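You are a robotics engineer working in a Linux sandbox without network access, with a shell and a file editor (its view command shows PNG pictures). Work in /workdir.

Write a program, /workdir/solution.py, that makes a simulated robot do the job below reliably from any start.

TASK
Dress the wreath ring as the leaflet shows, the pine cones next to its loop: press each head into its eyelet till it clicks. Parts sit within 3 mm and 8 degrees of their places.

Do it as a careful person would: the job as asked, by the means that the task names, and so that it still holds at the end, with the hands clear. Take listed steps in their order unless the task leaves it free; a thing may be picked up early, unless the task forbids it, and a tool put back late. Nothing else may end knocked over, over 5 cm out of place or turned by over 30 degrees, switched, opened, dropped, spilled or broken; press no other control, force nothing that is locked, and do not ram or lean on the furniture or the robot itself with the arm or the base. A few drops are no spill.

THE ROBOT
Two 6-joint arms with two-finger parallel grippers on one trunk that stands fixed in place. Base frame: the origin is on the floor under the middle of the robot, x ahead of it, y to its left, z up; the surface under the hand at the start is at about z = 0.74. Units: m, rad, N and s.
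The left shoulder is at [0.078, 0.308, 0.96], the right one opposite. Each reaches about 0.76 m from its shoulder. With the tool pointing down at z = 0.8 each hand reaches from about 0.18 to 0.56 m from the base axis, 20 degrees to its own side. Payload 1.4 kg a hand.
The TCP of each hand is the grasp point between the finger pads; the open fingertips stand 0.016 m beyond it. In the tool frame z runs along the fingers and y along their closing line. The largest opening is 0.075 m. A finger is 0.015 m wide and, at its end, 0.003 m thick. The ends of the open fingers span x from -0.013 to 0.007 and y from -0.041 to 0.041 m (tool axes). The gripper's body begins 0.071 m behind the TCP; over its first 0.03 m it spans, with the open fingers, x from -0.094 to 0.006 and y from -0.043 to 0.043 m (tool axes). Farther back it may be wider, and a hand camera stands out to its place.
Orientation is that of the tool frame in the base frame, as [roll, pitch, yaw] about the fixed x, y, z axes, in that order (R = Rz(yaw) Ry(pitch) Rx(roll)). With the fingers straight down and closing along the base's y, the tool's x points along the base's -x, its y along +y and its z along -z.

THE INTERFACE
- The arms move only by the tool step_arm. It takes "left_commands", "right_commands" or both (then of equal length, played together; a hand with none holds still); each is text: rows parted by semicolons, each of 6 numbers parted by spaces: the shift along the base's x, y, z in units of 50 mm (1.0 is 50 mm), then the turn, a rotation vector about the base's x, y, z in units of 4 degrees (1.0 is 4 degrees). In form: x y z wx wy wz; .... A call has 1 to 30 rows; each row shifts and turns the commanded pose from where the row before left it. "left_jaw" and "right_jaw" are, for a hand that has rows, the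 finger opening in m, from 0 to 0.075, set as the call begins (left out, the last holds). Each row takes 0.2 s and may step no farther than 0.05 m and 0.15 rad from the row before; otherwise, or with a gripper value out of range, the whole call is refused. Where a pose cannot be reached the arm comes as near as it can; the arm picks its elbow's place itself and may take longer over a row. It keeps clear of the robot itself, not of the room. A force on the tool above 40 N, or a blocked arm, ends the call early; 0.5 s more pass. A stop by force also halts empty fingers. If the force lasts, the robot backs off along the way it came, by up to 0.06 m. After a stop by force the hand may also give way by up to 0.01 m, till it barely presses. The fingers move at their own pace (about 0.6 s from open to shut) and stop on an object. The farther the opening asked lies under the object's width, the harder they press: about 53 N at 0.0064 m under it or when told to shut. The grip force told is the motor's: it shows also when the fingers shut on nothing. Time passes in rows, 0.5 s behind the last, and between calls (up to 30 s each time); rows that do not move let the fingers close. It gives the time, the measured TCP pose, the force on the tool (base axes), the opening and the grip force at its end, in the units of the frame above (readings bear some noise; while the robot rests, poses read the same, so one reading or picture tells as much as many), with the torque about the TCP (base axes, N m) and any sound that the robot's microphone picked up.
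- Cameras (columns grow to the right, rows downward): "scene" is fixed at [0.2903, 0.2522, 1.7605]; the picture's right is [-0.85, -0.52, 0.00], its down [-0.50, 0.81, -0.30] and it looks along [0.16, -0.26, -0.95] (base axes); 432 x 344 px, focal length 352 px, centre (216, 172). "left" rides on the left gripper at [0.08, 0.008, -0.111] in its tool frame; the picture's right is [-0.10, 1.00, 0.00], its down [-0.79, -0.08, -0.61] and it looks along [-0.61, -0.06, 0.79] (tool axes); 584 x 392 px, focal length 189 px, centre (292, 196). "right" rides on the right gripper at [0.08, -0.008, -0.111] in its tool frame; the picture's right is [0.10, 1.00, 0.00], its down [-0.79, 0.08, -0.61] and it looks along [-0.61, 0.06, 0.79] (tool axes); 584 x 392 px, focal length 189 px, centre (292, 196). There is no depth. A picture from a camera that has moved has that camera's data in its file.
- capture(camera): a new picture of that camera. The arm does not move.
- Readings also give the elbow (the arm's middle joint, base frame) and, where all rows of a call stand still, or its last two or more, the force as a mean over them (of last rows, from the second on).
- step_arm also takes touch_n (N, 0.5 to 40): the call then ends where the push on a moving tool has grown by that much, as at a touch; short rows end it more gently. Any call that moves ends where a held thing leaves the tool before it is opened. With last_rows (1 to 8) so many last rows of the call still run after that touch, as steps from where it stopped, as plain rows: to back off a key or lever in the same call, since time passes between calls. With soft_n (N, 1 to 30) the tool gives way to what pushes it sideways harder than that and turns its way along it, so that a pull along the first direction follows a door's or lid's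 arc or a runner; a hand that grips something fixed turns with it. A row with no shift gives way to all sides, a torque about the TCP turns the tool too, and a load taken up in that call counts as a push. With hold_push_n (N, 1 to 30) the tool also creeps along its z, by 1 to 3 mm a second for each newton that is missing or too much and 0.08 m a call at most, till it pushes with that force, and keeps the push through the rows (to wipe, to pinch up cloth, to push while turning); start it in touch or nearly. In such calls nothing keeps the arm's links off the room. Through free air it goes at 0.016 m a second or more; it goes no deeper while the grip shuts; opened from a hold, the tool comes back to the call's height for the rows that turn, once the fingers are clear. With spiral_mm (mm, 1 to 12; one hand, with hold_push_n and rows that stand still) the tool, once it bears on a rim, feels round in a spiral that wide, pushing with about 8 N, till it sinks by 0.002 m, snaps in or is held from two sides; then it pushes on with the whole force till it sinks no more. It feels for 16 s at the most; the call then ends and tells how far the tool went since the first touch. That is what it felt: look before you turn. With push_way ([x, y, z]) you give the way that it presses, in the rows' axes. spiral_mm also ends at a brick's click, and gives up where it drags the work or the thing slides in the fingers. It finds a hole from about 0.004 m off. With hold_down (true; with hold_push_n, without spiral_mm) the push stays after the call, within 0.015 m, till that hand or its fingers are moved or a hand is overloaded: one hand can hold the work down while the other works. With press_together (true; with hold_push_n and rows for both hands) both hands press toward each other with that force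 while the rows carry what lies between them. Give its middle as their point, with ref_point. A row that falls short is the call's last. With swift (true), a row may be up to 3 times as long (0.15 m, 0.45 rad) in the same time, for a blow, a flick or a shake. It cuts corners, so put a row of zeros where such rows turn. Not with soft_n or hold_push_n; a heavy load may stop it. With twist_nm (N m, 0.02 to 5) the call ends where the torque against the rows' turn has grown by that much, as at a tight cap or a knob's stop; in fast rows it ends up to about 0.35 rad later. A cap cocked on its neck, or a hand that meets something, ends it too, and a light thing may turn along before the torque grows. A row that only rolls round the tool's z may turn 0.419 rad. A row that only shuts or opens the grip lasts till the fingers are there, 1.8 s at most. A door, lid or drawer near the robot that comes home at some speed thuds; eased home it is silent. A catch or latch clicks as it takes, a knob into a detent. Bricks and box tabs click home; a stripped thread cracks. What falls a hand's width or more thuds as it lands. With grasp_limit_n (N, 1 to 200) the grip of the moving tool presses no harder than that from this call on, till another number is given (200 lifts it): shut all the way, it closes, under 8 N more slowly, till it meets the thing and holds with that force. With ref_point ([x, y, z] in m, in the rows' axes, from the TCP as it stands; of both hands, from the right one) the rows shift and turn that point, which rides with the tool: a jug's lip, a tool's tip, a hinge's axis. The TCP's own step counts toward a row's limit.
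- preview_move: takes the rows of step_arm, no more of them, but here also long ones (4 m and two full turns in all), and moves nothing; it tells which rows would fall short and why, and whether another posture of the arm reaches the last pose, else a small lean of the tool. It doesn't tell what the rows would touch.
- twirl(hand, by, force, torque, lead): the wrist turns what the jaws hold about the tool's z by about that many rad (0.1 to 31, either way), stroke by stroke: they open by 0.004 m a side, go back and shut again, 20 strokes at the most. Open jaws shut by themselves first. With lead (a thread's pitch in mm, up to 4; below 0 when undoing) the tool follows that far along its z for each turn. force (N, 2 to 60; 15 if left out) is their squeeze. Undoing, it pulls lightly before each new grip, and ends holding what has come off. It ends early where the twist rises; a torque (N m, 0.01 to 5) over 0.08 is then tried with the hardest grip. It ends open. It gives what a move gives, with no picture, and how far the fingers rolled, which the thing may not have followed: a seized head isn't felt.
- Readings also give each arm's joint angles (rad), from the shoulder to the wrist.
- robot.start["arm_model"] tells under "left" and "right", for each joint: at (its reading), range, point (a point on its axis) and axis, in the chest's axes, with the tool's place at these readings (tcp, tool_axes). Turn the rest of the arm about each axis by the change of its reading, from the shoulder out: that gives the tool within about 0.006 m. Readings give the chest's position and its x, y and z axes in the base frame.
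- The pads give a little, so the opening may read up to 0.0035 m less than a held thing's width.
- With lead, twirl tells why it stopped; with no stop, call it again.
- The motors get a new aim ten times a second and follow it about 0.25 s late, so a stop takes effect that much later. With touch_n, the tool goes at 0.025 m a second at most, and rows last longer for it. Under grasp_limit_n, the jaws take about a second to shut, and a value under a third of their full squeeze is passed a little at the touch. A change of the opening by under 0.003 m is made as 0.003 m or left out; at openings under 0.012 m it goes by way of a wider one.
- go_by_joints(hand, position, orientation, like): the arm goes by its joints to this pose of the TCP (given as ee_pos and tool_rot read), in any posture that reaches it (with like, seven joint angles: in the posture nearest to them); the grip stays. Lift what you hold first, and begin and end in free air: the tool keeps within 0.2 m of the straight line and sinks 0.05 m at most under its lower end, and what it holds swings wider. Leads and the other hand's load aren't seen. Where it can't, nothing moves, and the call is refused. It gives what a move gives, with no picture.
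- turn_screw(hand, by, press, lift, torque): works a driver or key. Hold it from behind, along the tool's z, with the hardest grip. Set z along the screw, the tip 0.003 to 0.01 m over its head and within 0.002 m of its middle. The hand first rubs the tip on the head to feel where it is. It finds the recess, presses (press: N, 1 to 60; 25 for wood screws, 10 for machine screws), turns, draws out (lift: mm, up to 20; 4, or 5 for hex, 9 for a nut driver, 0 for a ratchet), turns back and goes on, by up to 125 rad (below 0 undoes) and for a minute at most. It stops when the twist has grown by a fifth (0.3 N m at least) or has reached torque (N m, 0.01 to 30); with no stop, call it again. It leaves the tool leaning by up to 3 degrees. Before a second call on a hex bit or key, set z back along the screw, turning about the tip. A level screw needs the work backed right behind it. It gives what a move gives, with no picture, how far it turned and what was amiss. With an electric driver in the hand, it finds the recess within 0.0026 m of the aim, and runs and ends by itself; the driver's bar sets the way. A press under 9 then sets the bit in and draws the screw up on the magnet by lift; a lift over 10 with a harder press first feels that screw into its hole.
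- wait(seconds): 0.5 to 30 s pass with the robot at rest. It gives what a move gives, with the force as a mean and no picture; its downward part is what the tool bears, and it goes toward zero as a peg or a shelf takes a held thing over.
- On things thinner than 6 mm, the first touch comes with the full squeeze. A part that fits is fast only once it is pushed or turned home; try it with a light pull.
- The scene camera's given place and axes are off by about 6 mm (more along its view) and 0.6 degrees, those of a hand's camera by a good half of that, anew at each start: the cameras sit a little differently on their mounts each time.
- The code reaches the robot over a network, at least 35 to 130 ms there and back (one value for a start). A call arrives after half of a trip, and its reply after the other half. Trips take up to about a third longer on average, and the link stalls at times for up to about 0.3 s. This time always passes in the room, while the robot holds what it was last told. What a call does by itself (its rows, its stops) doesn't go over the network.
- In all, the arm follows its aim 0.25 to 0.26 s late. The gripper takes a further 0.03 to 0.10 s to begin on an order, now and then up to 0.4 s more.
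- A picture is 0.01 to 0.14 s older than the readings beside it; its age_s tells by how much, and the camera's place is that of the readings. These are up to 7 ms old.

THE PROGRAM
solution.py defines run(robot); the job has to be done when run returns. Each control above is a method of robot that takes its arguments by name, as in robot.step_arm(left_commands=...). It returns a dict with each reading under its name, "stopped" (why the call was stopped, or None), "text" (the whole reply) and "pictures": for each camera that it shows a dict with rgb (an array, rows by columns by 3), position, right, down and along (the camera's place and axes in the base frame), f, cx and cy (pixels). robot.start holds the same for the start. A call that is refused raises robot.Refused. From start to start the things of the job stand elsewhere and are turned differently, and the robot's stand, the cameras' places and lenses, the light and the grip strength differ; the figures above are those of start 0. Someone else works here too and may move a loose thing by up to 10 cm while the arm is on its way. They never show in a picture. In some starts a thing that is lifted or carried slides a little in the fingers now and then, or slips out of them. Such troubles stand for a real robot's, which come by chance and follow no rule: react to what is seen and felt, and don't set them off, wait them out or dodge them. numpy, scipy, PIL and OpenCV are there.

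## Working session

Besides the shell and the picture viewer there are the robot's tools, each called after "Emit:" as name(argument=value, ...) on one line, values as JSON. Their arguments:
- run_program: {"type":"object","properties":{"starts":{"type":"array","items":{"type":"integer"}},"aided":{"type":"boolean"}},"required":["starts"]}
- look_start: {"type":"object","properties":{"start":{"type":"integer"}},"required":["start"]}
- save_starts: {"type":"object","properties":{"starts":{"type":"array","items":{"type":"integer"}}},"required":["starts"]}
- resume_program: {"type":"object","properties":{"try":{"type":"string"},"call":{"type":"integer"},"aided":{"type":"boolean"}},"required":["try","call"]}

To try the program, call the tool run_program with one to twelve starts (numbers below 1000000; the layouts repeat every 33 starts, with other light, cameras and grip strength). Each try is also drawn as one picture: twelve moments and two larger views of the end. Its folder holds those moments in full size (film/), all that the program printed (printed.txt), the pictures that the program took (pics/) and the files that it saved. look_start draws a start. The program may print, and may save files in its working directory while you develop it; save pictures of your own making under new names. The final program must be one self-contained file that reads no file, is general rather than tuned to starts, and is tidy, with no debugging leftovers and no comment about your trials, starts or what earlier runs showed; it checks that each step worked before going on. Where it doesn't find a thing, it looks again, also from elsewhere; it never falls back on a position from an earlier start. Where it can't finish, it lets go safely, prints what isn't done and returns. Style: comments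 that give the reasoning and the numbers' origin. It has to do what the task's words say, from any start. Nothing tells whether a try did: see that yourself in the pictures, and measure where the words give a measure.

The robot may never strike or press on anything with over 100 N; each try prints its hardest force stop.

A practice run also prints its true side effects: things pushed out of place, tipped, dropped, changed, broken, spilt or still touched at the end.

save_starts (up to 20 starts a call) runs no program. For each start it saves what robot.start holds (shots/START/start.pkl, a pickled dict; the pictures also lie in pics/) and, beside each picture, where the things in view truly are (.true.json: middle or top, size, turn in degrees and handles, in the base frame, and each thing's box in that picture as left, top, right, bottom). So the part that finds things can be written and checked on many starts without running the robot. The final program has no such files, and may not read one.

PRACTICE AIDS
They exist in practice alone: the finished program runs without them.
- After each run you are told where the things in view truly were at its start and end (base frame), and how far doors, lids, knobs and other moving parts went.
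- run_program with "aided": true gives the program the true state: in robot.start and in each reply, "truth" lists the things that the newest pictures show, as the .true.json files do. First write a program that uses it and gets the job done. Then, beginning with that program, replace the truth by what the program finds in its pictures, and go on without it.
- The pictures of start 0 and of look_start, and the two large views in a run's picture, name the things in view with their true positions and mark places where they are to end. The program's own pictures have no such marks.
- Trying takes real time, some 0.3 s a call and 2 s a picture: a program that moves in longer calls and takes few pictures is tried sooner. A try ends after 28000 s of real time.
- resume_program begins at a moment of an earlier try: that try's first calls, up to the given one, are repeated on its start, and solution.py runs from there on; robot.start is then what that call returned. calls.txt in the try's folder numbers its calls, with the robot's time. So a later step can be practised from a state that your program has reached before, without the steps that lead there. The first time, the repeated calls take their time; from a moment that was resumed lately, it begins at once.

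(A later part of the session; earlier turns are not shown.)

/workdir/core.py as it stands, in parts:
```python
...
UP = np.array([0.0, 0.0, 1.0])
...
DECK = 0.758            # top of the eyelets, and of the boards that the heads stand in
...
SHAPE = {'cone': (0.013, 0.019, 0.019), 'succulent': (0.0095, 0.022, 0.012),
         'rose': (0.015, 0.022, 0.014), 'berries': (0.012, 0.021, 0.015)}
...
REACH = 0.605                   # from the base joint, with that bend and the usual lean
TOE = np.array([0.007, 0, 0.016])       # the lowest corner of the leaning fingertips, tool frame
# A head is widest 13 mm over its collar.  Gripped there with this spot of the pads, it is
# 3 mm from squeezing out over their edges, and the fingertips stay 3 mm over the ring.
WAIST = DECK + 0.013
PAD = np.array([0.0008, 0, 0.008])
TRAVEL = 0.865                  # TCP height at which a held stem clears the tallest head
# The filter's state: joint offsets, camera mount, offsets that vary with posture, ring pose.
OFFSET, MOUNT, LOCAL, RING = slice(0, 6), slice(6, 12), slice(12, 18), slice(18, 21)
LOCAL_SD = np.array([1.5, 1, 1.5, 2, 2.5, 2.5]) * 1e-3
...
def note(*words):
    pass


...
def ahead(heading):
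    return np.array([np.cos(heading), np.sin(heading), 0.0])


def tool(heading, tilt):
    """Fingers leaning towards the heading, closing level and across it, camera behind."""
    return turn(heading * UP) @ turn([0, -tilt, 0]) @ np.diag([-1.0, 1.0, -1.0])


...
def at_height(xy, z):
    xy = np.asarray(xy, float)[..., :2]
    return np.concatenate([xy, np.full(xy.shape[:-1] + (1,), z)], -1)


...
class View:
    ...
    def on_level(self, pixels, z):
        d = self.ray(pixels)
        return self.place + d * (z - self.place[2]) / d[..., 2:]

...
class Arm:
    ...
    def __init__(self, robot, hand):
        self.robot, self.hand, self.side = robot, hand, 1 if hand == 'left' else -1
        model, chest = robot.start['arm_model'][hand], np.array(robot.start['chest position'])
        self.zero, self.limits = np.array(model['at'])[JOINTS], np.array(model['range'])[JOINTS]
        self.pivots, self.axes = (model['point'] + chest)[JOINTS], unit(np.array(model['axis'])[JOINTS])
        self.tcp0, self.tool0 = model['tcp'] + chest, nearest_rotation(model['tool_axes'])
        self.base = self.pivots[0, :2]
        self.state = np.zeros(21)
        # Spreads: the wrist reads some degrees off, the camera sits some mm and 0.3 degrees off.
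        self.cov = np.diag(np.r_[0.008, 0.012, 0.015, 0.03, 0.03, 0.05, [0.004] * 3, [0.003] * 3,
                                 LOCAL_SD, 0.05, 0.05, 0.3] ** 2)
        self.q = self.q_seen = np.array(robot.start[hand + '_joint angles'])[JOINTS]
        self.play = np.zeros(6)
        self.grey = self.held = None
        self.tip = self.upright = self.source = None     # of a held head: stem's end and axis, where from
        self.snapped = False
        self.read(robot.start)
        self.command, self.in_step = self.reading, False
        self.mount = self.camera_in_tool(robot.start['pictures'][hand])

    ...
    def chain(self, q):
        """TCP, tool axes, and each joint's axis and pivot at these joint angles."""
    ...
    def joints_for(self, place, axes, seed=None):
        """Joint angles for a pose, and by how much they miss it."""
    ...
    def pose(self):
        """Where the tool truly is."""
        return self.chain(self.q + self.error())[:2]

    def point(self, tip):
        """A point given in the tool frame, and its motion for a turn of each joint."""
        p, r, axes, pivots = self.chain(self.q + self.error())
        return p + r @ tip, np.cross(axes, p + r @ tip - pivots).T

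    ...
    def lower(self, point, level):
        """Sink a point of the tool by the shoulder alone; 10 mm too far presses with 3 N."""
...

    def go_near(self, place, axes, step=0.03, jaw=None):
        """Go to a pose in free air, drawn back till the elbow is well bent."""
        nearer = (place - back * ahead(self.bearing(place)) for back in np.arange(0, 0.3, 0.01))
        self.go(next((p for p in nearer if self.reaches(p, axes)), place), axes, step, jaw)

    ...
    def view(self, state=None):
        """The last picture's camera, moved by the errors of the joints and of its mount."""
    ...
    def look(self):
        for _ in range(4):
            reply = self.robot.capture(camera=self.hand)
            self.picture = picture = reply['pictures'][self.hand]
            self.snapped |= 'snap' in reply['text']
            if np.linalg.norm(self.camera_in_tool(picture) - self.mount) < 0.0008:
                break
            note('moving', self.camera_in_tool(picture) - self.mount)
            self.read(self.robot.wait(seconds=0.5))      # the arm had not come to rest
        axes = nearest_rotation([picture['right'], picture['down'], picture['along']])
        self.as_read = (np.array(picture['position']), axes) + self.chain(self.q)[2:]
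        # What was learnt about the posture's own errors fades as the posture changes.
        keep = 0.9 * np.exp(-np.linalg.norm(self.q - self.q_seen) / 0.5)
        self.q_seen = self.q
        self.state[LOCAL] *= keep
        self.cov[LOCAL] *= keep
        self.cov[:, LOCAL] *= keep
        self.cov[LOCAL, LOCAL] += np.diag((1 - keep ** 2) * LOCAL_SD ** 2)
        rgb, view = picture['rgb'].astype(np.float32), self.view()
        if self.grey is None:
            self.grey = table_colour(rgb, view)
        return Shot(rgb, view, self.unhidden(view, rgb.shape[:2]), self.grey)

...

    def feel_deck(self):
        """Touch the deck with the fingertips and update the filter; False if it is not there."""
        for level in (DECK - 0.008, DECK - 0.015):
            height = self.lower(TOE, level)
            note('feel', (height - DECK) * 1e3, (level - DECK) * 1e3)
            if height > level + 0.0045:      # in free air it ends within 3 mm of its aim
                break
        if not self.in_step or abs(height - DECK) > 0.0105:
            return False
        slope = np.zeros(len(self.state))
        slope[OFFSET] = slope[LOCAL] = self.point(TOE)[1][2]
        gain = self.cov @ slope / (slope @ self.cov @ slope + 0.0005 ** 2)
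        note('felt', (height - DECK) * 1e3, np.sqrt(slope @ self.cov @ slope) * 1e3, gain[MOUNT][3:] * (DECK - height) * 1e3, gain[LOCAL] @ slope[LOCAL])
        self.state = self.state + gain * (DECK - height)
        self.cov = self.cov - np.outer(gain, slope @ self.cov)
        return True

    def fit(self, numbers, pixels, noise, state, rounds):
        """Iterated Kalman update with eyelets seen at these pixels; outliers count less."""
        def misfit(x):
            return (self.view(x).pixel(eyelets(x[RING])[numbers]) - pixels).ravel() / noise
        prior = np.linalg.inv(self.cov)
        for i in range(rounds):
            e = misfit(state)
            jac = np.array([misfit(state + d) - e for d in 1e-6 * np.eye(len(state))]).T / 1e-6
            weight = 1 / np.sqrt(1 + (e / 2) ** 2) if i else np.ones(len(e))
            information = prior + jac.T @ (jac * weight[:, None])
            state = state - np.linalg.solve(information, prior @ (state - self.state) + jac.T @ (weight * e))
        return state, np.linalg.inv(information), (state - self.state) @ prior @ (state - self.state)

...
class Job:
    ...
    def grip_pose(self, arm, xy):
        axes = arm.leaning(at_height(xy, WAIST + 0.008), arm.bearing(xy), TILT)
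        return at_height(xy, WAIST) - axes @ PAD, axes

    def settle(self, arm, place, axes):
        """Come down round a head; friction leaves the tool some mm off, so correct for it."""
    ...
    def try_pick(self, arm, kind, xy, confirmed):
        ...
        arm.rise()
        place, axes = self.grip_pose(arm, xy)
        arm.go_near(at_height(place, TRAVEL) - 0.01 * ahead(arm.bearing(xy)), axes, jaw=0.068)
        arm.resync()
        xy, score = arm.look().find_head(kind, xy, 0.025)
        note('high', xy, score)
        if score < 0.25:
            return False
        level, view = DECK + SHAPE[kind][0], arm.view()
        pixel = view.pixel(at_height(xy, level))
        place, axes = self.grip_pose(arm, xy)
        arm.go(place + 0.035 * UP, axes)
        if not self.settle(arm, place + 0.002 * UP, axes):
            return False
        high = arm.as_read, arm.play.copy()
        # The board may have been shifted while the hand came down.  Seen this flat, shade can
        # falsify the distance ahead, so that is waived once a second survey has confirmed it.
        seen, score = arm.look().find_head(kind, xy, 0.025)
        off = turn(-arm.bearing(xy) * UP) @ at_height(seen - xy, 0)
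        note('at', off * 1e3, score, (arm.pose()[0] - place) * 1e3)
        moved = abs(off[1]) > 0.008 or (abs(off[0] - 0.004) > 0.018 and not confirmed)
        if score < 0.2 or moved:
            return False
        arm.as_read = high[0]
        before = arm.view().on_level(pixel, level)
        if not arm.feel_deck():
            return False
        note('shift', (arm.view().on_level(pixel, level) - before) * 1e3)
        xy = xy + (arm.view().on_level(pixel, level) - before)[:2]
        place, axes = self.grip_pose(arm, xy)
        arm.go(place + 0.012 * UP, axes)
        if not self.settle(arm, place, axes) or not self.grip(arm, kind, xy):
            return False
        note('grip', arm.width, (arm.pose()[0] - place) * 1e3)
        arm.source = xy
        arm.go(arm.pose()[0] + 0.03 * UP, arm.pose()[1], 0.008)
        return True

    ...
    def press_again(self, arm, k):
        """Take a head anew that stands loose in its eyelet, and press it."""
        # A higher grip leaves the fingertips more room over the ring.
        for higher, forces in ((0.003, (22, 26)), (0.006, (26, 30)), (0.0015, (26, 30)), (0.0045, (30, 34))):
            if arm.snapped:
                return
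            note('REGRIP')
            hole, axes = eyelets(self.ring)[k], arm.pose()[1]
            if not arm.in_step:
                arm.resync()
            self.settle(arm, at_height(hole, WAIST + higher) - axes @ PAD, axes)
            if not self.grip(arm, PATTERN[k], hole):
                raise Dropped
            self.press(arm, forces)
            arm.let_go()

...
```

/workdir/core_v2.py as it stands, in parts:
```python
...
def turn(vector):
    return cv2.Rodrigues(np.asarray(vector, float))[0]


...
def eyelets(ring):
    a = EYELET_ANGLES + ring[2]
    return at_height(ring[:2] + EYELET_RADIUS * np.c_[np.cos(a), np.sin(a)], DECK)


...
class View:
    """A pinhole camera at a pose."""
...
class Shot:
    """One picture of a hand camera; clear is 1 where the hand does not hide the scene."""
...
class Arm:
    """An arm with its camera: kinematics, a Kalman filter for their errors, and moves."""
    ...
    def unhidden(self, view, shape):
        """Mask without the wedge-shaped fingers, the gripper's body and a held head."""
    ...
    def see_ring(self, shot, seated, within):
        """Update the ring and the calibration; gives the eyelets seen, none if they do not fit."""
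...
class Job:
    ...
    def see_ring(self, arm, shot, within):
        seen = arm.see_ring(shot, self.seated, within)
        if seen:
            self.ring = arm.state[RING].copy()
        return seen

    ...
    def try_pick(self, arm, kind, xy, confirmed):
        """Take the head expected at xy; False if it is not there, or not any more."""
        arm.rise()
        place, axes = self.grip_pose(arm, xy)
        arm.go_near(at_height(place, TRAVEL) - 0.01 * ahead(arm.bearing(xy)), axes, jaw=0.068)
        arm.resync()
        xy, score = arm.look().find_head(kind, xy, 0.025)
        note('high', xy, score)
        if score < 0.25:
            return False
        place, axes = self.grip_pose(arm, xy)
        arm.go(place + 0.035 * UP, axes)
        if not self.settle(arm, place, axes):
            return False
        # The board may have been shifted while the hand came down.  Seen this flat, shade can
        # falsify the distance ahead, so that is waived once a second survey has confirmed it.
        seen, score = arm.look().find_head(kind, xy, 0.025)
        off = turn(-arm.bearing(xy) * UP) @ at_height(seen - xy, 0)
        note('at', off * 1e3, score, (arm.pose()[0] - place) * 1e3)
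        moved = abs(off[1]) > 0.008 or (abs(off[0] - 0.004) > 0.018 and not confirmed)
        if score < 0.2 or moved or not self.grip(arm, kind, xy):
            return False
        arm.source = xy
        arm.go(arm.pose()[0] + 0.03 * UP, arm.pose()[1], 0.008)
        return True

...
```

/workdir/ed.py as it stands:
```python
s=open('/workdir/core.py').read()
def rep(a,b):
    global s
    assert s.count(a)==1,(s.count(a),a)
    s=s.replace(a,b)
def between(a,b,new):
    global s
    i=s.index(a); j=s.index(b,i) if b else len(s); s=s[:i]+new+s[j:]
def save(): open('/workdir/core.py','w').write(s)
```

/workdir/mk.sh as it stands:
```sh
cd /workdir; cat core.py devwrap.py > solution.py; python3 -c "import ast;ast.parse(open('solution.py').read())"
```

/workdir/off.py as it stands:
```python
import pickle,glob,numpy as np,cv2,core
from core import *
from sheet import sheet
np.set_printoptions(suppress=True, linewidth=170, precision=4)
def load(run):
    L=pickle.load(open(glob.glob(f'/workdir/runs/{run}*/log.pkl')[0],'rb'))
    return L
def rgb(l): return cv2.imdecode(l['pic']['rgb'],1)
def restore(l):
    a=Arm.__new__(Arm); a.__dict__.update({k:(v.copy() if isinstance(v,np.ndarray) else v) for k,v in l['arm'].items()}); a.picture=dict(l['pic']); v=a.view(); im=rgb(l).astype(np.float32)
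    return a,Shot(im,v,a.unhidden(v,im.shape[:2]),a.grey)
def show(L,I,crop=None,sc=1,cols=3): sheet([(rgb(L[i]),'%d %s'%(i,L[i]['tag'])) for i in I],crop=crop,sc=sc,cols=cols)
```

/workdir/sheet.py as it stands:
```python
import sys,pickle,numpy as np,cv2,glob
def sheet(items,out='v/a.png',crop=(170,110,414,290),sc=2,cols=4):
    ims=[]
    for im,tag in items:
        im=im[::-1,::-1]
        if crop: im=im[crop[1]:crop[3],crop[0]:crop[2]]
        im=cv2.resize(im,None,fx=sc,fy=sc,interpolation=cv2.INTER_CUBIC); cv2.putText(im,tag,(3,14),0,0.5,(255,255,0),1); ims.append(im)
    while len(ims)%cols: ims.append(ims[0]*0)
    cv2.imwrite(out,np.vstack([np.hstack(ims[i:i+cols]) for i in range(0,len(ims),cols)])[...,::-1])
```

```bash
cd /workdir; python3 - <<'E'
from ed import *
between('''TOE = np.array([0.007''','''TRAVEL = ''','''TOE = np.array([0.007, 0, 0.016])       # the lowest corner of the leaning fingertips, tool frame
# A head is widest 13 mm over its collar.  Gripped there with this spot of the pads, it is
# 5 mm from squeezing out over their edges, and the fingertips stay 5 mm over the deck.
WAIST = DECK + 0.013
PAD = np.array([0.0005, 0, 0.0103])
''')
rep('''# The filter's state: joint offsets, camera mount, offsets that vary with posture, ring pose.
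OFFSET, MOUNT, LOCAL, RING = slice(0, 6), slice(6, 12), slice(12, 18), slice(18, 21)''',
'''# The filter's state: joint offsets, camera mount, offsets that vary with posture, ring pose,
# and how much higher the fingers are than the camera's calibration puts them.
OFFSET, MOUNT, LOCAL, RING, FINGERS = slice(0, 6), slice(6, 12), slice(12, 18), slice(18, 21), 21''')
rep('np.zeros(21)','np.zeros(22)')
rep('LOCAL_SD, 0.05, 0.05, 0.3] ** 2)','LOCAL_SD, 0.05, 0.05, 0.3, 0.003] ** 2)')
between('''    def feel_deck(self):''','''    def fit(self, numbers''','''    def feel_deck(self):
        """Touch the deck with the fingertips and update the filter; False if it is not there."""
        expected = DECK - self.state[FINGERS]
        for level in (expected - 0.008, expected - 0.015):
            height = self.lower(TOE, level)
            note('feel', (height - DECK) * 1e3, (level - DECK) * 1e3)
            if height > level + 0.0045:      # in free air it ends within 3 mm of its aim
                break
        if not self.in_step or abs(height - expected) > 0.0105:
            return False
        slope = np.zeros(len(self.state))
        slope[OFFSET] = slope[LOCAL] = self.point(TOE)[1][2]
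        slope[FINGERS] = 1
        gain = self.cov @ slope / (slope @ self.cov @ slope + 0.0005 ** 2)
        self.state = self.state + gain * (expected - height)
        self.cov = self.cov - np.outer(gain, slope @ self.cov)
        note('felt', (height - expected) * 1e3, self.state[FINGERS] * 1e3)
        return True

''')
rep('''    def go_near(self, place''','''    def gripping(self, xy, axes):
        """Where the TCP goes to grip a head that stands at xy."""
        return at_height(xy, WAIST - self.state[FINGERS]) - axes @ PAD

    def go_near(self, place''')
rep('''        return at_height(xy, WAIST) - axes @ PAD, axes
''','''        return arm.gripping(xy, axes), axes
''')
rep('''at_height(hole, WAIST + higher) - axes @ PAD, axes)''','''arm.gripping(hole, axes) + higher * UP, axes)''')
rep('''((0.003, (22, 26)), (0.006, (26, 30)), (0.0015, (26, 30)), (0.0045, (30, 34)))''','''((0.002, (22, 26)), (0.0045, (26, 30)), (0.0, (26, 30)), (0.003, (30, 34)))''')
rep('''        level, view = DECK + SHAPE[kind][0], arm.view()
        pixel = view.pixel(at_height(xy, level))
''','')
rep('''        high = arm.as_read, arm.play.copy()
''','')
rep('''        if score < 0.2 or moved:
            return False
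        arm.as_read = high[0]
        before = arm.view().on_level(pixel, level)
        if not arm.feel_deck():
            return False
        note('shift', (arm.view().on_level(pixel, level) - before) * 1e3)
        xy = xy + (arm.view().on_level(pixel, level) - before)[:2]
''','''        if score < 0.2 or moved or not arm.feel_deck():
            return False
''')
rep('''if not self.settle(arm, place + 0.002 * UP, axes):''','''if not self.settle(arm, place, axes):''')
rep('''self.mount) < 0.0008:''','''self.mount) < 0.0012:''')
save()
E
sed -n '/def try_pick/,/def pick/p' core.py; sh mk.sh; grep -v "want\|hole" runs/022_start49/notes.txt | cut -c1-110 | sed -n 1,130p
```

```text
    def try_pick(self, arm, kind, xy, confirmed):
        """Take the head expected at xy; False if it is not there, or not any more."""
        arm.rise()
        place, axes = self.grip_pose(arm, xy)
        arm.go_near(at_height(place, TRAVEL) - 0.01 * ahead(arm.bearing(xy)), axes, jaw=0.068)
        arm.resync()
        xy, score = arm.look().find_head(kind, xy, 0.025)
        note('high', xy, score)
        if score < 0.25:
            return False
        place, axes = self.grip_pose(arm, xy)
        arm.go(place + 0.035 * UP, axes)
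        if not self.settle(arm, place, axes):
            return False
        # The board may have been shifted while the hand came down.  Seen this flat, shade can
        # falsify the distance ahead, so that is waived once a second survey has confirmed it.
        seen, score = arm.look().find_head(kind, xy, 0.025)
        off = turn(-arm.bearing(xy) * UP) @ at_height(seen - xy, 0)
        note('at', off * 1e3, score, (arm.pose()[0] - place) * 1e3)
        moved = abs(off[1]) > 0.008 or (abs(off[0] - 0.004) > 0.018 and not confirmed)
        if score < 0.2 or moved or not arm.feel_deck():
            return False
        place, axes = self.grip_pose(arm, xy)
        arm.go(place + 0.012 * UP, axes)
        if not self.settle(arm, place, axes) or not self.grip(arm, kind, xy):
            return False
        note('grip', arm.width, (arm.pose()[0] - place) * 1e3)
        arm.source = xy
        arm.go(arm.pose()[0] + 0.03 * UP, arm.pose()[1], 0.008)
        return True

    def pick(self, arm, kind):
  7.6 #0 find_ring [0.5055 0.0505 0.1047] 0.8903 0.16
  7.6 #0 ring 11 11 11 [0.5627 0.0316 0.0318]
  9.4 #1 ring 11 11 8 [0.5703 0.0322 0.0343]
 11.6 #2 ring 11 11 23 [0.5733 0.023  0.0279]
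 14.3 #3 ring 11 11 11 [0.5776 0.0243 0.0617]
 16.5 #4 ring 6 6 6 [0.5775 0.0248 0.0653]
 18.3 #5 ring 9 9 2 [0.5782 0.0246 0.0647]
 21.9 #6 head list [0.58   0.298  0.2094] 3.1 ['cone', 'succulent', 'rose', 'succulent', 'succulent', 'berries
 27.9 #7 find_ring [0.5732 0.0526 0.0698] 0.8843 0.7175
 27.9 #7 ring 8 11 2 [0.5491 0.0299 0.0741]
 29.9 #8 ring 11 11 6 [0.542  0.0302 0.0975]
 32.0 #9 ring 10 11 2 [0.5428 0.0293 0.0938]
 34.9 #10 ring 11 11 10 [0.5408 0.0296 0.0898]
 37.1 #10 moving [-0.001  -0.0004  0.0003]
 38.3 #11 ring 7 7 3 [0.5403 0.0294 0.0855]
 40.1 #12 ring 9 9 6 [0.54   0.0295 0.086 ]
 44.1 #13 head list [ 0.528  -0.274   0.3142] 2.9 ['berries', 'rose', 'succulent', 'rose', 'cone']
 47.1 #13 tow [0.54   0.0295 0.086 ] [-0.06  -0.035]
 49.3 #14 find_ring [0.5705 0.018  0.1047] 0.9 0.8
 49.3 #14 ring 10 11 1 [0.5758 0.0262 0.0623]
 56.4 #14 hook [-0.0017  0.0006 -0.0026] [-1.0, 0.5, 0.6]
 60.0 #14 towed [ 0.4672 -0.0413  0.7588] [3.7, -1.1, 0.2]
 65.6 #15 find_ring [ 0.5163 -0.0088  0.1047] 0.9 0.8302
 65.6 #15 ring 11 11 0 [ 0.5187 -0.0044  0.1032]
 65.6 #15 tow [ 0.5187 -0.0044  0.1032] [-0.035 -0.01 ]
 67.0 #16 find_ring [ 0.5192 -0.0139  0.1745] 0.9 0.6921
 67.0 #16 ring 11 11 3 [ 0.5186 -0.0034  0.1048]
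 73.9 #16 hook [-0.001   0.0006 -0.0015] [1.5, -2.2, 0.9]
 76.7 #16 towed [ 0.4165 -0.0297  0.7489] [2.3, -1.6, -1.5]
 82.1 #17 find_ring [ 0.4791 -0.0229  0.1745] 0.9 0.3224
 82.1 #17 ring 11 11 0 [ 0.4743 -0.0159  0.133 ]
 82.1 #17 TASK left 0 cone
 85.8 #18 high [0.513 0.243] 0.6702
 88.3 #18 settle [-2.6  0.2 -3.4]
 89.1 #19 at [0. 0. 0.] 0.6044 [-1.2  0.4 -1.4]
 95.7 #19 moving [-0.0009  0.     -0.0005]
 96.9 #20 stem cone [288.4 139.2] 0.76 [ 0.2869 -0.4542  0.0034] 0.0401
 99.7 #21 ring 6 6 0 [ 0.4768 -0.0175  0.1353]
101.6 #22 ring 5 5 4 [ 0.4772 -0.0183  0.1346]
104.7 #22 aim 3 [0.1299 0.0242] 13.5
105.9 #22 land 6.3
109.5 #22 HEARD ['heard: snap']
109.5 #22 press 20 True 12.2
116.9 #22 TASK right 10 cone
120.3 #23 high [ 0.592 -0.217] 0.7033
123.0 #24 at [1.5 2.8 0. ] 0.6604 [-1.2 -0.2 -1.7]
130.0 #25 stem cone [292.6 153.5] 0.59 [-4.1  0.2 -0. ] 0.0397
133.4 #26 ring: no match
135.7 #27 find_ring [ 0.4307 -0.0178  0.1745] 0.9 0.8437
135.7 #27 ring 9 10 3 [ 0.4407 -0.0161  0.1519]
138.5 #28 stem cone [291.7 153.8] 0.61 [ 1.1 -0.5  0. ] 0.0397
141.6 #29 ring 5 5 0 [ 0.4408 -0.015   0.1483]
143.5 #30 ring 4 4 5 [ 0.441  -0.0155  0.147 ]
144.8 #30 aim 1 [ 0.0601 -0.5046] 12.9
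146.0 #30 land -2.8
147.2 #30 land -1.8
152.5 #32 stem cone [291.8 153.9] 0.72 [ 3.1  0.7 -0. ] 0.0397
155.4 #33 ring 5 5 0 [ 0.4405 -0.0149  0.1477]
157.4 #34 ring 4 4 4 [ 0.44   -0.0149  0.1467]
162.7 #34 aim 6 [0.4382 0.1703] 14.6
163.8 #34 land 3.4
165.1 #34 land 10.0
168.8 #34 HEARD ['heard: snap']
168.8 #34 press 20 True 11.8
172.9 #34 TASK right 6 succulent
176.4 #35 high [ 0.54  -0.314] 0.8197
178.8 #36 at [ 3.1 -1.9  0. ] 0.6996 [-1.6 -0.4 -1.9]
186.4 #37 stem succulent [290.7 155.6] 0.67 [-3.  -1.7 -0. ] 0.047
188.2 #38 ring 8 8 0 [ 0.4389 -0.0156  0.1442]
190.0 #39 ring 5 5 0 [ 0.4389 -0.0156  0.1452]
191.2 #39 aim 1 [ 0.0775 -0.3367] 13.5
192.4 #39 land -2.8
193.6 #39 land -2.4
197.3 #41 stem succulent [290.7 155.7] 0.67 [4.3 0.4 0. ] 0.0468
199.2 #42 ring 8 8 0 [ 0.4387 -0.0152  0.1457]
201.0 #43 ring 5 5 1 [ 0.4388 -0.0151  0.1454]
205.4 #43 aim 5 [0.0318 0.1286] 13.2
206.6 #43 land 6.5
210.4 #43 press 20 False 10.9
213.4 #43 HEARD ['heard: snap']
213.4 #43 press 25 True 12.3
219.8 #43 TASK left 1 succulent
222.6 #44 high [0.498 0.318] 0.8139
225.0 #44 settle [-3.3 -0.2 -3.1]
225.8 #45 at [ 4.  -1.2  0. ] 0.7309 [-1.3 -0.5 -1.6]
233.2 #46 stem succulent [288.1 141.8] 0.76 [ 1.  -1.5  0. ] 0.0458
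235.8 #47 ring: too few [1] [np.int64(1), np.int64(7), np.int64(8), np.int64(9)]
237.8 #48 find_ring [ 0.4743 -0.0166  0.1047] 0.9 1.0
237.8 #48 ring 5 5 0 [ 0.4732 -0.017   0.1208]
240.5 #49 stem succulent [288.2 141.7] 0.75 [ 0.5393  0.2413 -0.0049] 0.0458
243.1 #50 ring 5 5 1 [ 0.476  -0.0183  0.1272]
245.1 #51 ring 5 5 3 [ 0.4758 -0.0188  0.1267]
247.2 #51 aim 2 [-0.1709 -0.3512] 14.0
248.4 #51 land -0.3831
249.6 #51 land 0.1617
249.6 #51 moving [0.0012 0.0002 0.0008]
255.5 #53 stem succulent [288.1 141.5] 0.74 [-5.  -1.4 -0. ] 0.0458
258.3 #54 ring 4 4 0 [ 0.4746 -0.0186  0.1306]
260.2 #55 ring 4 4 1 [ 0.4748 -0.0188  0.1322]
263.9 #55 aim 4 [ 0.569  -0.1897] 10.2
265.1 #55 land -4.4
266.3 #55 land -4.1
271.2 #57 stem succulent [288.  141.5] 0.74 [6.5 1.9 0. ] 0.0447
273.8 #58 ring 5 5 0 [ 0.4748 -0.0186  0.1323]
275.8 #58 moving [0.0007 0.0004 0.0009]
277.0 #59 ring 4 4 1 [ 0.4749 -0.0186  0.133 ]
279.1 #59 aim 2 [ 0.1761 -0.0564] 9.5
280.3 #59 land -0.547
281.5 #59 land -0.3907
286.0 #61 stem succulent [288.  141.3] 0.73 [ 1.6 -0.8 -0. ] 0.0447
288.6 #62 ring 5 5 0 [ 0.4742 -0.019   0.1319]
290.4 #63 ring 5 5 1 [ 0.4744 -0.0189  0.1332]
291.7 #63 aim 1 [-0.2432 -0.3808] 11.9
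292.9 #63 land 6.7
296.7 #63 HEARD ['heard: snap']
296.7 #63 press 20 True 13.3
303.7 #63 tow [ 0.4744 -0.0189  0.1332] [-0.025  0.025]
306.1 #64 find_ring [ 0.4349 -0.0204  0.2094] 0.9 1.1
306.1 #64 ring 7 7 1 [ 0.4377 -0.0149  0.1616]
312.1 #64 hook [-0.0008 -0.001  -0.001 ] [-0.1, 0.4, 0.0]
315.1 #64 towed [0.3684 0.0524 0.7536] [-1.3, -3.4, 1.0]
320.6 #65 find_ring [0.4182 0.0071 0.1745] 0.9 1.1
320.6 #65 ring 6 7 1 [0.4191 0.0072 0.1322]
323.8 #65 TASK left 4 succulent
327.1 #66 high [0.575 0.332] 0.8098
329.6 #67 at [ 4.  -0.2  0. ] 0.6868 [-2.6 -0.7 -1.8]
337.2 #68 stem succulent [289.3 145.7] 0.72 [-2.2 -2.  -0. ] 0.046
339.0 #69 ring: no match
340.9 #70 find_ring [0.4476 0.0052 0.0698] 0.9 1.2
340.9 #70 ring 4 4 1 [0.4529 0.007  0.1102]
```

```bash
cd /workdir; ls shots | tr '\n' ' '; python3 - <<'E'
from off import *
import json,os
def truth(n):
    f=glob.glob(f'shots/{n%33}/pics/*scene*.true.json')+glob.glob(f'shots/{n%33}/*scene*.true.json')
    if not f: return None
    d=json.load(open(f[0])); d=d if isinstance(d,list) else d.get('things',d)
    t=[t for t in d if t['name']=='wreath ring'][0]; a=np.radians(t['yaw']+90)
    return np.r_[np.array(t['centre'][:2])-0.0145*ahead(a)[:2],a]
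for d in sorted(glob.glob('runs/02[012]_*')):
    n=int(d.split('start')[1]); L=pickle.load(open(d+'/log.pkl','rb')); T=truth(n)
    out=[]
    for hand in ('left','right'):
        I=[i for i,l in enumerate(L) if l['arm']['hand']==hand and l['tag']=='calibrate']
        if not I or I[-1]+1>=len(L): continue
        s=L[I[-1]+1]['arm']; x=s['state']
        out.append('%s %s sd%.0f off %s m %s'%(hand[0],np.round((x[18:20]-T[:2])*1e3) if T is not None else x[18:20],np.sqrt(s['cov'][18,18])*1e3,np.round(x[:6]*1e3).astype(int),np.round(x[9:12]*1e3).astype(int)))
    print(n,' | '.join(out))
E
```

```text
0 1 10 11 12 13 14 15 16 17 18 19 2 20 21 22 23 24 25 26 27 28 29 3 30 31 32 4 5 6 7 8 9 0 l [-7.  3.] sd3 off [  0   3   3  29  14 -52] m [ 0 -1 -3] | r [2. 1.] sd3 off [  0  -2   4 -19  -4 -56] m [ 0  0 -2]
1 l [-11.   9.] sd3 off [ 1  9  1 61 49 -9] m [-2  0 -1] | r [-12.   3.] sd3 off [  0  -2   7  43 -19 -46] m [ 1 -1 -5]
13 l [-0.  2.] sd3 off [ -1   3   6  -8  -7 -75] m [-3 -1  1] | r [-2.  3.] sd3 off [  0  -4   9  -3 -15 -15] m [3 5 1]
5 l [-9.  3.] sd3 off [  0   9   5  31  14 -20] m [-4 -4  1] | r [-14.   2.] sd3 off [ -1  -5  15  42  -6 -49] m [0 5 0]
6 l [12. -4.] sd3 off [  1   6   2 -59  -6 -31] m [ 0  1 -2] | r [12.  6.] sd3 off [  0   5  -1 -48  -3  50] m [ 5  2 -1]
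7 l [2. 6.] sd3 off [  1   2   2   2  35 -17] m [-1  1 -4] | r [1. 6.] sd3 off [  0   2   3 -15 -11  51] m [1 3 4]
8 l [-4. -0.] sd3 off [  0   4   5   6  -6 -52] m [ 0  2 -6] | r [-11.   7.] sd3 off [  0   2   7  27 -23  -8] m [ 0  0 -6]
9 l [-5.  2.] sd3 off [ 1  2  2 29 23 29] m [-1  2 -2] | r [-5.  4.] sd3 off [ 1  1  4 20 -1 33] m [ 2 -2 -4]
39 l [-23.  32.] sd30 off [0 0 0 0 0 0] m [0 0 0] | r [-20. -23.] sd30 off [0 0 0 0 0 0] m [0 0 0]
40 l [1. 6.] sd3 off [  0   4   3   2  32 -12] m [ 1 -1 -5] | r [2. 5.] sd3 off [  0   1   0 -11 -10  49] m [2 2 0]
43 l [-13.  -2.] sd3 off [-1  4 13 34 -7 -1] m [-6  0  3] | r [-5. -2.] sd3 off [ 0 -2 13  6 18  4] m [-1  2  5]
44 l [-15.  -2.] sd3 off [ 0  7  6 64 -4 30] m [ 0 -1 -2] | r [10. -2.] sd3 off [ -1   0   0 -32  16  31] m [3 3 1]
45 l [-3. 11.] sd3 off [ 1  0 14 17 57 -9] m [ 0  1 -2] | r [-25. -25.] sd30 off [0 0 0 0 0 0] m [0 0 0]
46 l [-1.  0.] sd3 off [ -1   1   9 -11  -9 -71] m [0 3 1] | r [-1.  4.] sd3 off [  0  -3   5  -1 -12 -11] m [ 1  1 -9]
47 l [-4. -2.] sd3 off [  0  -5  19 -14 -14  -7] m [2 3 2] | r [-1.  1.] sd3 off [  0   3   3  -2   5 -19] m [-1  3 -2]
48 l [12. -2.] sd3 off [  0  -2   9 -52   4  35] m [-1  3 -6] | r [2. 7.] sd3 off [  0  -4   3 -14 -11  38] m [ 1  1 -4]
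49 l [26.  1.] sd3 off [   0    2    4 -109   27   -3] m [0 7 1] | r [-13.   5.] sd3 off [ 0  7  5 39 -4 -7] m [ 2 -2 -1]
50 l [9. 4.] sd3 off [  0   0   9 -46  18 -50] m [-2  0  0] | r [-1. -2.] sd3 off [ 0  3 -2 12 22  5] m [-3  1  0]
51 l [-6. -2.] sd3 off [  0   7   1  12 -12  -4] m [ 0 -3  3] | r [13.  0.] sd3 off [  0   1  -2 -50   8 -15] m [ 3 -1  5]
52 l [-9.  2.] sd3 off [ 0  7  2 44 24 37] m [-4 -2  2] | r [ 0. 12.] sd3 off [  1  -8  22 -43 -46 -21] m [ 1  3 -2]
53 l [ 6. -5.] sd3 off [ -1  -2  16 -52 -24  18] m [ 0  1 -4] | r [-13.  -1.] sd3 off [  1  -2   7  51  16 -28] m [-2  3 -1]
54 l [-13.  -1.] sd3 off [ -1   4   4  42 -10 -15] m [-1  1 -3] | r [-2.  7.] sd3 off [  0   3   3  -9 -35 -57] m [ 4 -1 -1]
```

```bash
cd /workdir; cat > obs.py <<'E'
import sys,pickle,glob,json,numpy as np,cv2,importlib
import core_v2 as C
from multiprocessing import Pool
cv2.setNumThreads(1)
def truth(n):
    f=glob.glob(f'shots/{n%33}/pics/*scene*.true.json')+glob.glob(f'shots/{n%33}/*scene*.true.json')
    d=json.load(open(f[0])); d=d if isinstance(d,list) else d.get('things',d)
    t=[t for t in d if t['name']=='wreath ring'][0]; a=np.radians(t['yaw']+90)
    return np.r_[np.array(t['centre'][:2])-0.0145*C.ahead(a)[:2],a]
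def one(d):
    n=int(d.split('start')[1]); L=pickle.load(open(d+'/log.pkl','rb')); out=[]
    for i,l in enumerate(L):
        if l['tag'] not in('calibrate','hover'): continue
        a=C.Arm.__new__(C.Arm); a.__dict__.update(l['arm']); a.picture=dict(l['pic']); v=a.view()
        im=cv2.imdecode(l['pic']['rgb'],1).astype(np.float32); s=C.Shot(im,v,a.unhidden(v,im.shape[:2]),a.grey)
        rec=[]; fit=a.fit
        def f(numbers,pixels,noise,state,rounds):
            if noise==0.25: rec.append((list(numbers),pixels.copy()))
            return fit(numbers,pixels,noise,state,rounds)
        a.fit=f
        if a.see_ring(s,l['seated'],0.04 if l['tag']=='calibrate' else 0.022):
            pic={k:v for k,v in l['pic'].items() if k!='rgb'}
            out.append(dict(i=i,tag=l['tag'],hand=a.hand,q=a.q,play=a.play,as_read=a.as_read,reading=a.reading,pic=pic,numbers=rec[-1][0],pixels=rec[-1][1],ring=a.state[C.RING].copy(),held=a.held,state=a.state.copy()))
    return n,truth(n),out
if __name__=='__main__':
    D=[d for d in sorted(glob.glob('runs/02[012]_*')) if int(d.split('start')[1]) not in (39,45)]
    R=Pool(4).map(one,D); pickle.dump(R,open('obs.pkl','wb')); print([(n,len(o)) for n,t,o in R])
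E
nproc; time python3 obs.py
```

```text
2
[(0, 10), (1, 10), (13, 10), (5, 10), (6, 10), (7, 10), (8, 10), (9, 10), (40, 34), (43, 35), (44, 38), (46, 36), (47, 38), (48, 38), (49, 50), (50, 32), (51, 34), (52, 34), (53, 36), (54, 34)]
real	1m30.912s
user	2m50.819s
sys	0m6.820s
```

```bash
cd /workdir; cat > mod.py <<'E'
import pickle,numpy as np,cv2,glob
import core_v2 as C
from core_v2 import turn,View,eyelets
np.set_printoptions(suppress=True,linewidth=190,precision=1)
R=pickle.load(open('obs.pkl','rb'))
# global: 0:6 joints, 6:9 mount rot, 9:12 mount shift, 12:15 tool rot about tcp, 15:18 sag of shoulder, elbow, wrist
def cam(o,g,loc):
    place,axes,ja,piv=o['as_read']; tcp,T=o['reading']
    place,axes=place+axes@g[9:12],axes@turn(g[6:9])
    r=turn(T@g[12:15]); place,axes=tcp+r@(place-tcp),r@axes
    e=g[:6]+loc+o['play']
    com=tcp-0.1*T[:,2]
    for j,k in ((1,15),(2,16),(3,17)): e[j]+=g[k]*np.cross(com-piv[j],[0,0,-1.0])@ja[j]
    for a,p,t in list(zip(ja,piv,e))[::-1]:
        r=turn(a*t); place,axes=p+r@(place-p),r@axes
    return View(o['pic'],place,axes)
def epochs(O):
    E=[];e=0
    for a,b in zip([None]+O,O):
        if a is not None and not(a['tag']==b['tag'] and b['i']-a['i']<=(1 if b['tag']=='hover' else 4) and np.linalg.norm(a['ring'][:2]-b['ring'][:2])<0.02): e+=1
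        E.append(e)
    return E
def solve(O,P,LS,noise=0.25,truth=None,g0=None):
    E=epochs(O); ne=E[-1]+1; n=18+3*ne+6*len(O)
    x=np.zeros(n); x0=np.zeros(n); info=np.zeros((n,n)); info[:18,:18]=np.linalg.inv(P+1e-12*np.eye(18))
    if g0 is not None: x0[:18]=x[:18]=g0
    for o,e in zip(O,E): x[18+3*e:21+3*e]=x0[18+3*e:21+3*e]=o['ring']
    d=np.r_[np.zeros(18),np.tile([1/0.05**2,1/0.05**2,1/0.3**2],ne),np.tile(1/LS**2,len(O))]
    if truth is not None: x0[18:21]=truth; d[18:21]=[1/0.001**2,1/0.001**2,1/0.012**2]
    info+=np.diag(d)
    for it in range(4):
        H=info.copy(); b=info@(x-x0); cost=(x-x0)@b
        for v,(o,e) in enumerate(zip(O,E)):
            I=np.r_[0:18,18+3*e:21+3*e,18+3*ne+6*v:24+3*ne+6*v]
            f=lambda y:(cam(o,y[:18],y[21:]).pixel(eyelets(y[18:21])[o['numbers']])-o['pixels']).ravel()/noise
            r=f(x[I]); J=np.array([f(x[I]+1e-6*k)-r for k in np.eye(27)]).T/1e-6
            w=1/np.sqrt(1+(r/2)**2) if it else np.ones(len(r))
            H[np.ix_(I,I)]+=J.T@(J*w[:,None]); b[I]+=J.T@(w*r); cost+=(8*(np.sqrt(1+(r/2)**2)-1)).sum()
        x=x-np.linalg.solve(H,b)
    return x,cost+np.linalg.slogdet(H)[1]-np.linalg.slogdet(info)[1]
def sets(calib=False):
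    for n,T,out in R:
        for hand in ('left','right'):
            O=[o for o in out if o['hand']==hand and (o['tag']=='calibrate' or not calib)]
            if O: yield n,hand,T,O
def diag(j,tool=0,sag=(0,0,0),mr=0.004,ms=0.003): return np.diag(np.r_[j,[mr]*3,[ms]*3,np.ones(3)*tool,sag]**2)
LS=C.LOCAL_SD
if __name__=='__main__':
    M={'M0':diag([0.008,0.012,0.015,0.03,0.03,0.05]),'M1':diag([0.008]*6,0.04),'M2':diag([0.008,0.03,0.05,0.06,0.05,0.05]),'M3':diag([0.008,0.03,0.05,0.06,0.05,0.05],0.04)}
    for n,hand,T,O in sets(True):
        if n<44: continue
        s=''
        for k,P in M.items():
            x,c=solve(O,P,LS); s+=' | %s %5.0f %s'%(k,c,np.round((x[18:20]-T[:2])*1e3).astype(int))
        print(n,hand[0],s,np.round(x[:6]*1e3).astype(int),np.round(x[12:15]*1e3).astype(int))
E
time python3 mod.py
```

```text
44 l  | M0   236 [-14  -4] | M1   289 [-14  -5] | M2   237 [-13  -5] | M3   244 [-13  -5] [ 0 14 -9 67 -3 28] [ 1  7 -3]
44 r  | M0   172 [10 -1] | M1   188 [10 -1] | M2   177 [10 -1] | M3   184 [11  0] [  0   1  -5 -32  17  31] [ 0  7 -1]
46 l  | M0   169 [-2  0] | M1   174 [-1  0] | M2   174 [-3  1] | M3   181 [-3  0] [  0  -5  18 -14  -8 -47] [ 4  1 25]
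46 r  | M0   170 [-1  4] | M1   171 [0 4] | M2   176 [-2  3] | M3   181 [-1  4] [  0  -9  11  -5 -12  -6] [ 2  8 -6]
47 l  | M0   180 [-3 -2] | M1   185 [-1 -3] | M2   183 [-6 -1] | M3   191 [-6 -1] [  0 -15  29 -16 -13  -7] [ 2  4 -1]
47 r  | M0   163 [-1  1] | M1   163 [0 1] | M2   169 [-1  1] | M3   175 [0 1] [  0   2   3  -5   5 -17] [ 4  7 -1]
48 l  | M0   150 [12 -2] | M1   181 [13 -2] | M2   152 [10 -1] | M3   160 [11 -2] [  0 -10  18 -56   6  29] [ 2  5 -6]
48 r  | M0   152 [2 7] | M1   157 [3 7] | M2   157 [2 6] | M3   164 [2 6] [  0  -7   8 -18 -11  30] [0 6 7]
49 l  | M0   168 [26  0] | M1   301 [26  1] | M2   165 [26  0] | M3   171 [27  0] [   0    3   -4 -105   30    9] [1 6 5]
49 r  | M0   164 [-13   5] | M1   183 [-12   6] | M2   168 [-13   5] | M3   175 [-13   5] [ 0  4  8 39 -3  7] [ 5  0 -9]
50 l  | M0   164 [10  4] | M1   192 [10  4] | M2   168 [8 5] | M3   175 [9 5] [  0  -5  15 -48  20 -25] [ 1  4 24]
50 r  | M0   154 [-1 -2] | M1   162 [-1 -2] | M2   159 [ 0 -1] | M3   167 [ 0 -1] [  0   7 -10  14  22 -10] [ 0  1 13]
51 l  | M0   187 [-6 -2] | M1   190 [-5 -2] | M2   193 [-5 -3] | M3   200 [-5 -3] [  0   8  -3  12 -10   0] [-1  6  0]
51 r  | M0   171 [13  0] | M1   200 [12 -1] | M2   175 [12  0] | M3   183 [12  0] [  0  -1   0 -50   9   4] [ -1   0 -18]
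52 l  | M0   167 [-9  3] | M1   200 [-9  2] | M2   170 [-9  2] | M3   179 [-9  2] [ 0  8 -2 46 26 44] [1 1 6]
52 r  | M0   198 [ 1 12] | M1   236 [ 2 11] | M2   197 [-3 10] | M3   205 [-3 10] [  0 -25  43 -46 -44  -4] [ -3  -1 -16]
53 l  | M0   180 [ 6 -7] | M1   212 [ 8 -6] | M2   183 [ 5 -6] | M3   190 [ 6 -6] [  0  -4  15 -52 -21  13] [ 5  5 -4]
53 r  | M0   156 [-13  -2] | M1   192 [-13  -1] | M2   158 [-14  -2] | M3   167 [-14  -2] [  0  -7  13  50  17 -24] [-1  0 -4]
54 l  | M0   151 [-13  -2] | M1   171 [-12  -2] | M2   155 [-12  -2] | M3   162 [-12  -2] [ 0  4  1 42 -8 -6] [ 4  4 12]
54 r  | M0   167 [-2  7] | M1   182 [-1  7] | M2   172 [-2  7] | M3   178 [-2  7] [  0  -1   8 -12 -35 -23] [ -1   5 -36]
real	0m14.146s
user	0m14.276s
sys	0m0.052s
```

```bash
cd /workdir; cat > mod2.py <<'E'
import mod
from mod import *
import sys
L=pickle.load(open('runs/022_start49/log.pkl','rb'))
ARM={}
for l in L:
    a=C.Arm.__new__(C.Arm); a.__dict__.update(l['arm']); ARM.setdefault(a.hand,a)
MODE=['A']
def cam(o,g,loc):
    place,axes,ja,piv=o['as_read']; tcp,T=o['reading']
    place,axes=place+axes@g[9:12],axes@turn(g[6:9])
    e=g[:6]+loc+o['play']
    com=tcp-0.1*T[:,2]
    for j,k in ((1,15),(2,16),(3,17)): e[j]+=g[k]*np.cross(com-piv[j],[0,0,-1.0])@ja[j]
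    for a,p,t in list(zip(ja,piv,e))[::-1]:
        r=turn(a*t); place,axes=p+r@(place-p),r@axes
    t=g[12:15]; m=MODE[0]
    if m=='B': t=turn(ja[0]*o['q'][0])@t
    if m=='F': t=turn(ja[0]*o['q'][0])@turn(np.array([0,1,0])*(FS*(o['q'][1]-QN[1])+FE*(o['q'][2]-QN[2])))@t
    if m=='D': t=T@np.diag([-1,1,-1])@t
    return View(o['pic'],place+t,axes)
mod.cam=cam
a=ARM['left']; a.play=np.zeros(6)
QN=a.joints_for(np.r_[a.base+[0.35,0],0.85],C.tool(0,0),a.q)[0]
p,r,ja,piv=a.chain(QN); FS,FE=ja[1][1],ja[2][1]
JN={}
for h,a in ARM.items():
    p,r,ja,piv=a.chain(QN); JN[h]=np.cross(ja,p-piv).T
def prior(hand,j,comp,st=0.003,sag=(0,0,0),ms=0.003):
    P=diag(j,st,sag,ms=ms); A=np.eye(18); A[12:15,:6]=-JN[hand]*comp; return A@P@A.T
if __name__=='__main__':
    print(QN*1e3,JN['left']*1e3,JN['right']*1e3,sep='\n')
    j=[0.008,0.012,0.015,0.04,0.03,0.04]; tot={}
    for n,hand,T,O in sets():
        if n not in (44,48,49,52,53): continue
        s=''
        for k in 'ABFD':
            MODE[0]=k; x,c=solve(O,prior(hand,j,1),LS,truth=T); s+=' | %s %5.0f'%(k,c); tot[k]=tot.get(k,0)+c
        MODE[0]='A'; x,c=solve(O,prior(hand,j,1),LS)
        print(n,hand[0],s,np.round((x[18:20]-T[:2])*1e3).astype(int),np.round(x[:6]*1e3).astype(int),np.round(x[12:15]*1e3).astype(int))
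    print(tot)
E
time python3 mod2.py
```

```text
[  -0.   557.7 1633.5  950.4 1570.8   -0.1]
[[  -0.  -109.9 -333.9 -240.3    0.     0. ]
 [-350.     0.     0.     0.   166.3  -43.9]
 [  -0.  -330.  -190.3   43.9    0.    -0. ]]
[[   0.  -109.9 -333.9 -240.3    0.    -0. ]
 [ 350.    -0.    -0.    -0.  -166.3   44. ]
 [  -0.  -330.  -190.3   43.9    0.1   -0. ]]
44 l  | A   605 | B   617 | F   643 | D   705 [ 1 -2] [ 1  4 -1 70 -3 31] [17  2 -3]
44 r  | A   411 | B   412 | F   422 | D   433 [2 1] [  0   2  -6 -29  18  31] [-8  2  0]
48 l  | A   591 | B   595 | F   605 | D   631 [ 3 -2] [ -1   2  11 -58   6  36] [-10   0   4]
48 r  | A   424 | B   424 | F   430 | D   437 [0 4] [  0   4   1 -19 -10  38] [-4 -3  3]
49 l  | A   724 | B   735 | F   816 | D   938 [ 2 -4] [  -2    7    2 -115   30    5] [-25  -5   5]
49 r  | A   625 | B   633 | F   644 | D   653 [-1  6] [ 1  3  6 40 -1 -7] [11  0 -1]
52 l  | A   527 | B   533 | F   547 | D   559 [2 0] [ 1  4  2 46 25 36] [12 -2 -1]
52 r  | A   449 | B   444 | F   447 | D   473 [-4  6] [  0   2  17 -47 -41 -15] [-6 -6  6]
53 l  | A   607 | B   608 | F   616 | D   624 [-2 -2] [  0   0  11 -51 -23  18] [-8  4  2]
53 r  | A   381 | B   394 | F   405 | D   410 [1 3] [  1   2   3  51  17 -25] [13  4  0]
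{'A': np.float64(5342.168183936981), 'B': np.float64(5396.00868062216), 'F': np.float64(5575.12502375767), 'D': np.float64(5863.3853266176475)}
real	0m21.864s
user	0m24.899s
sys	0m0.096s
```

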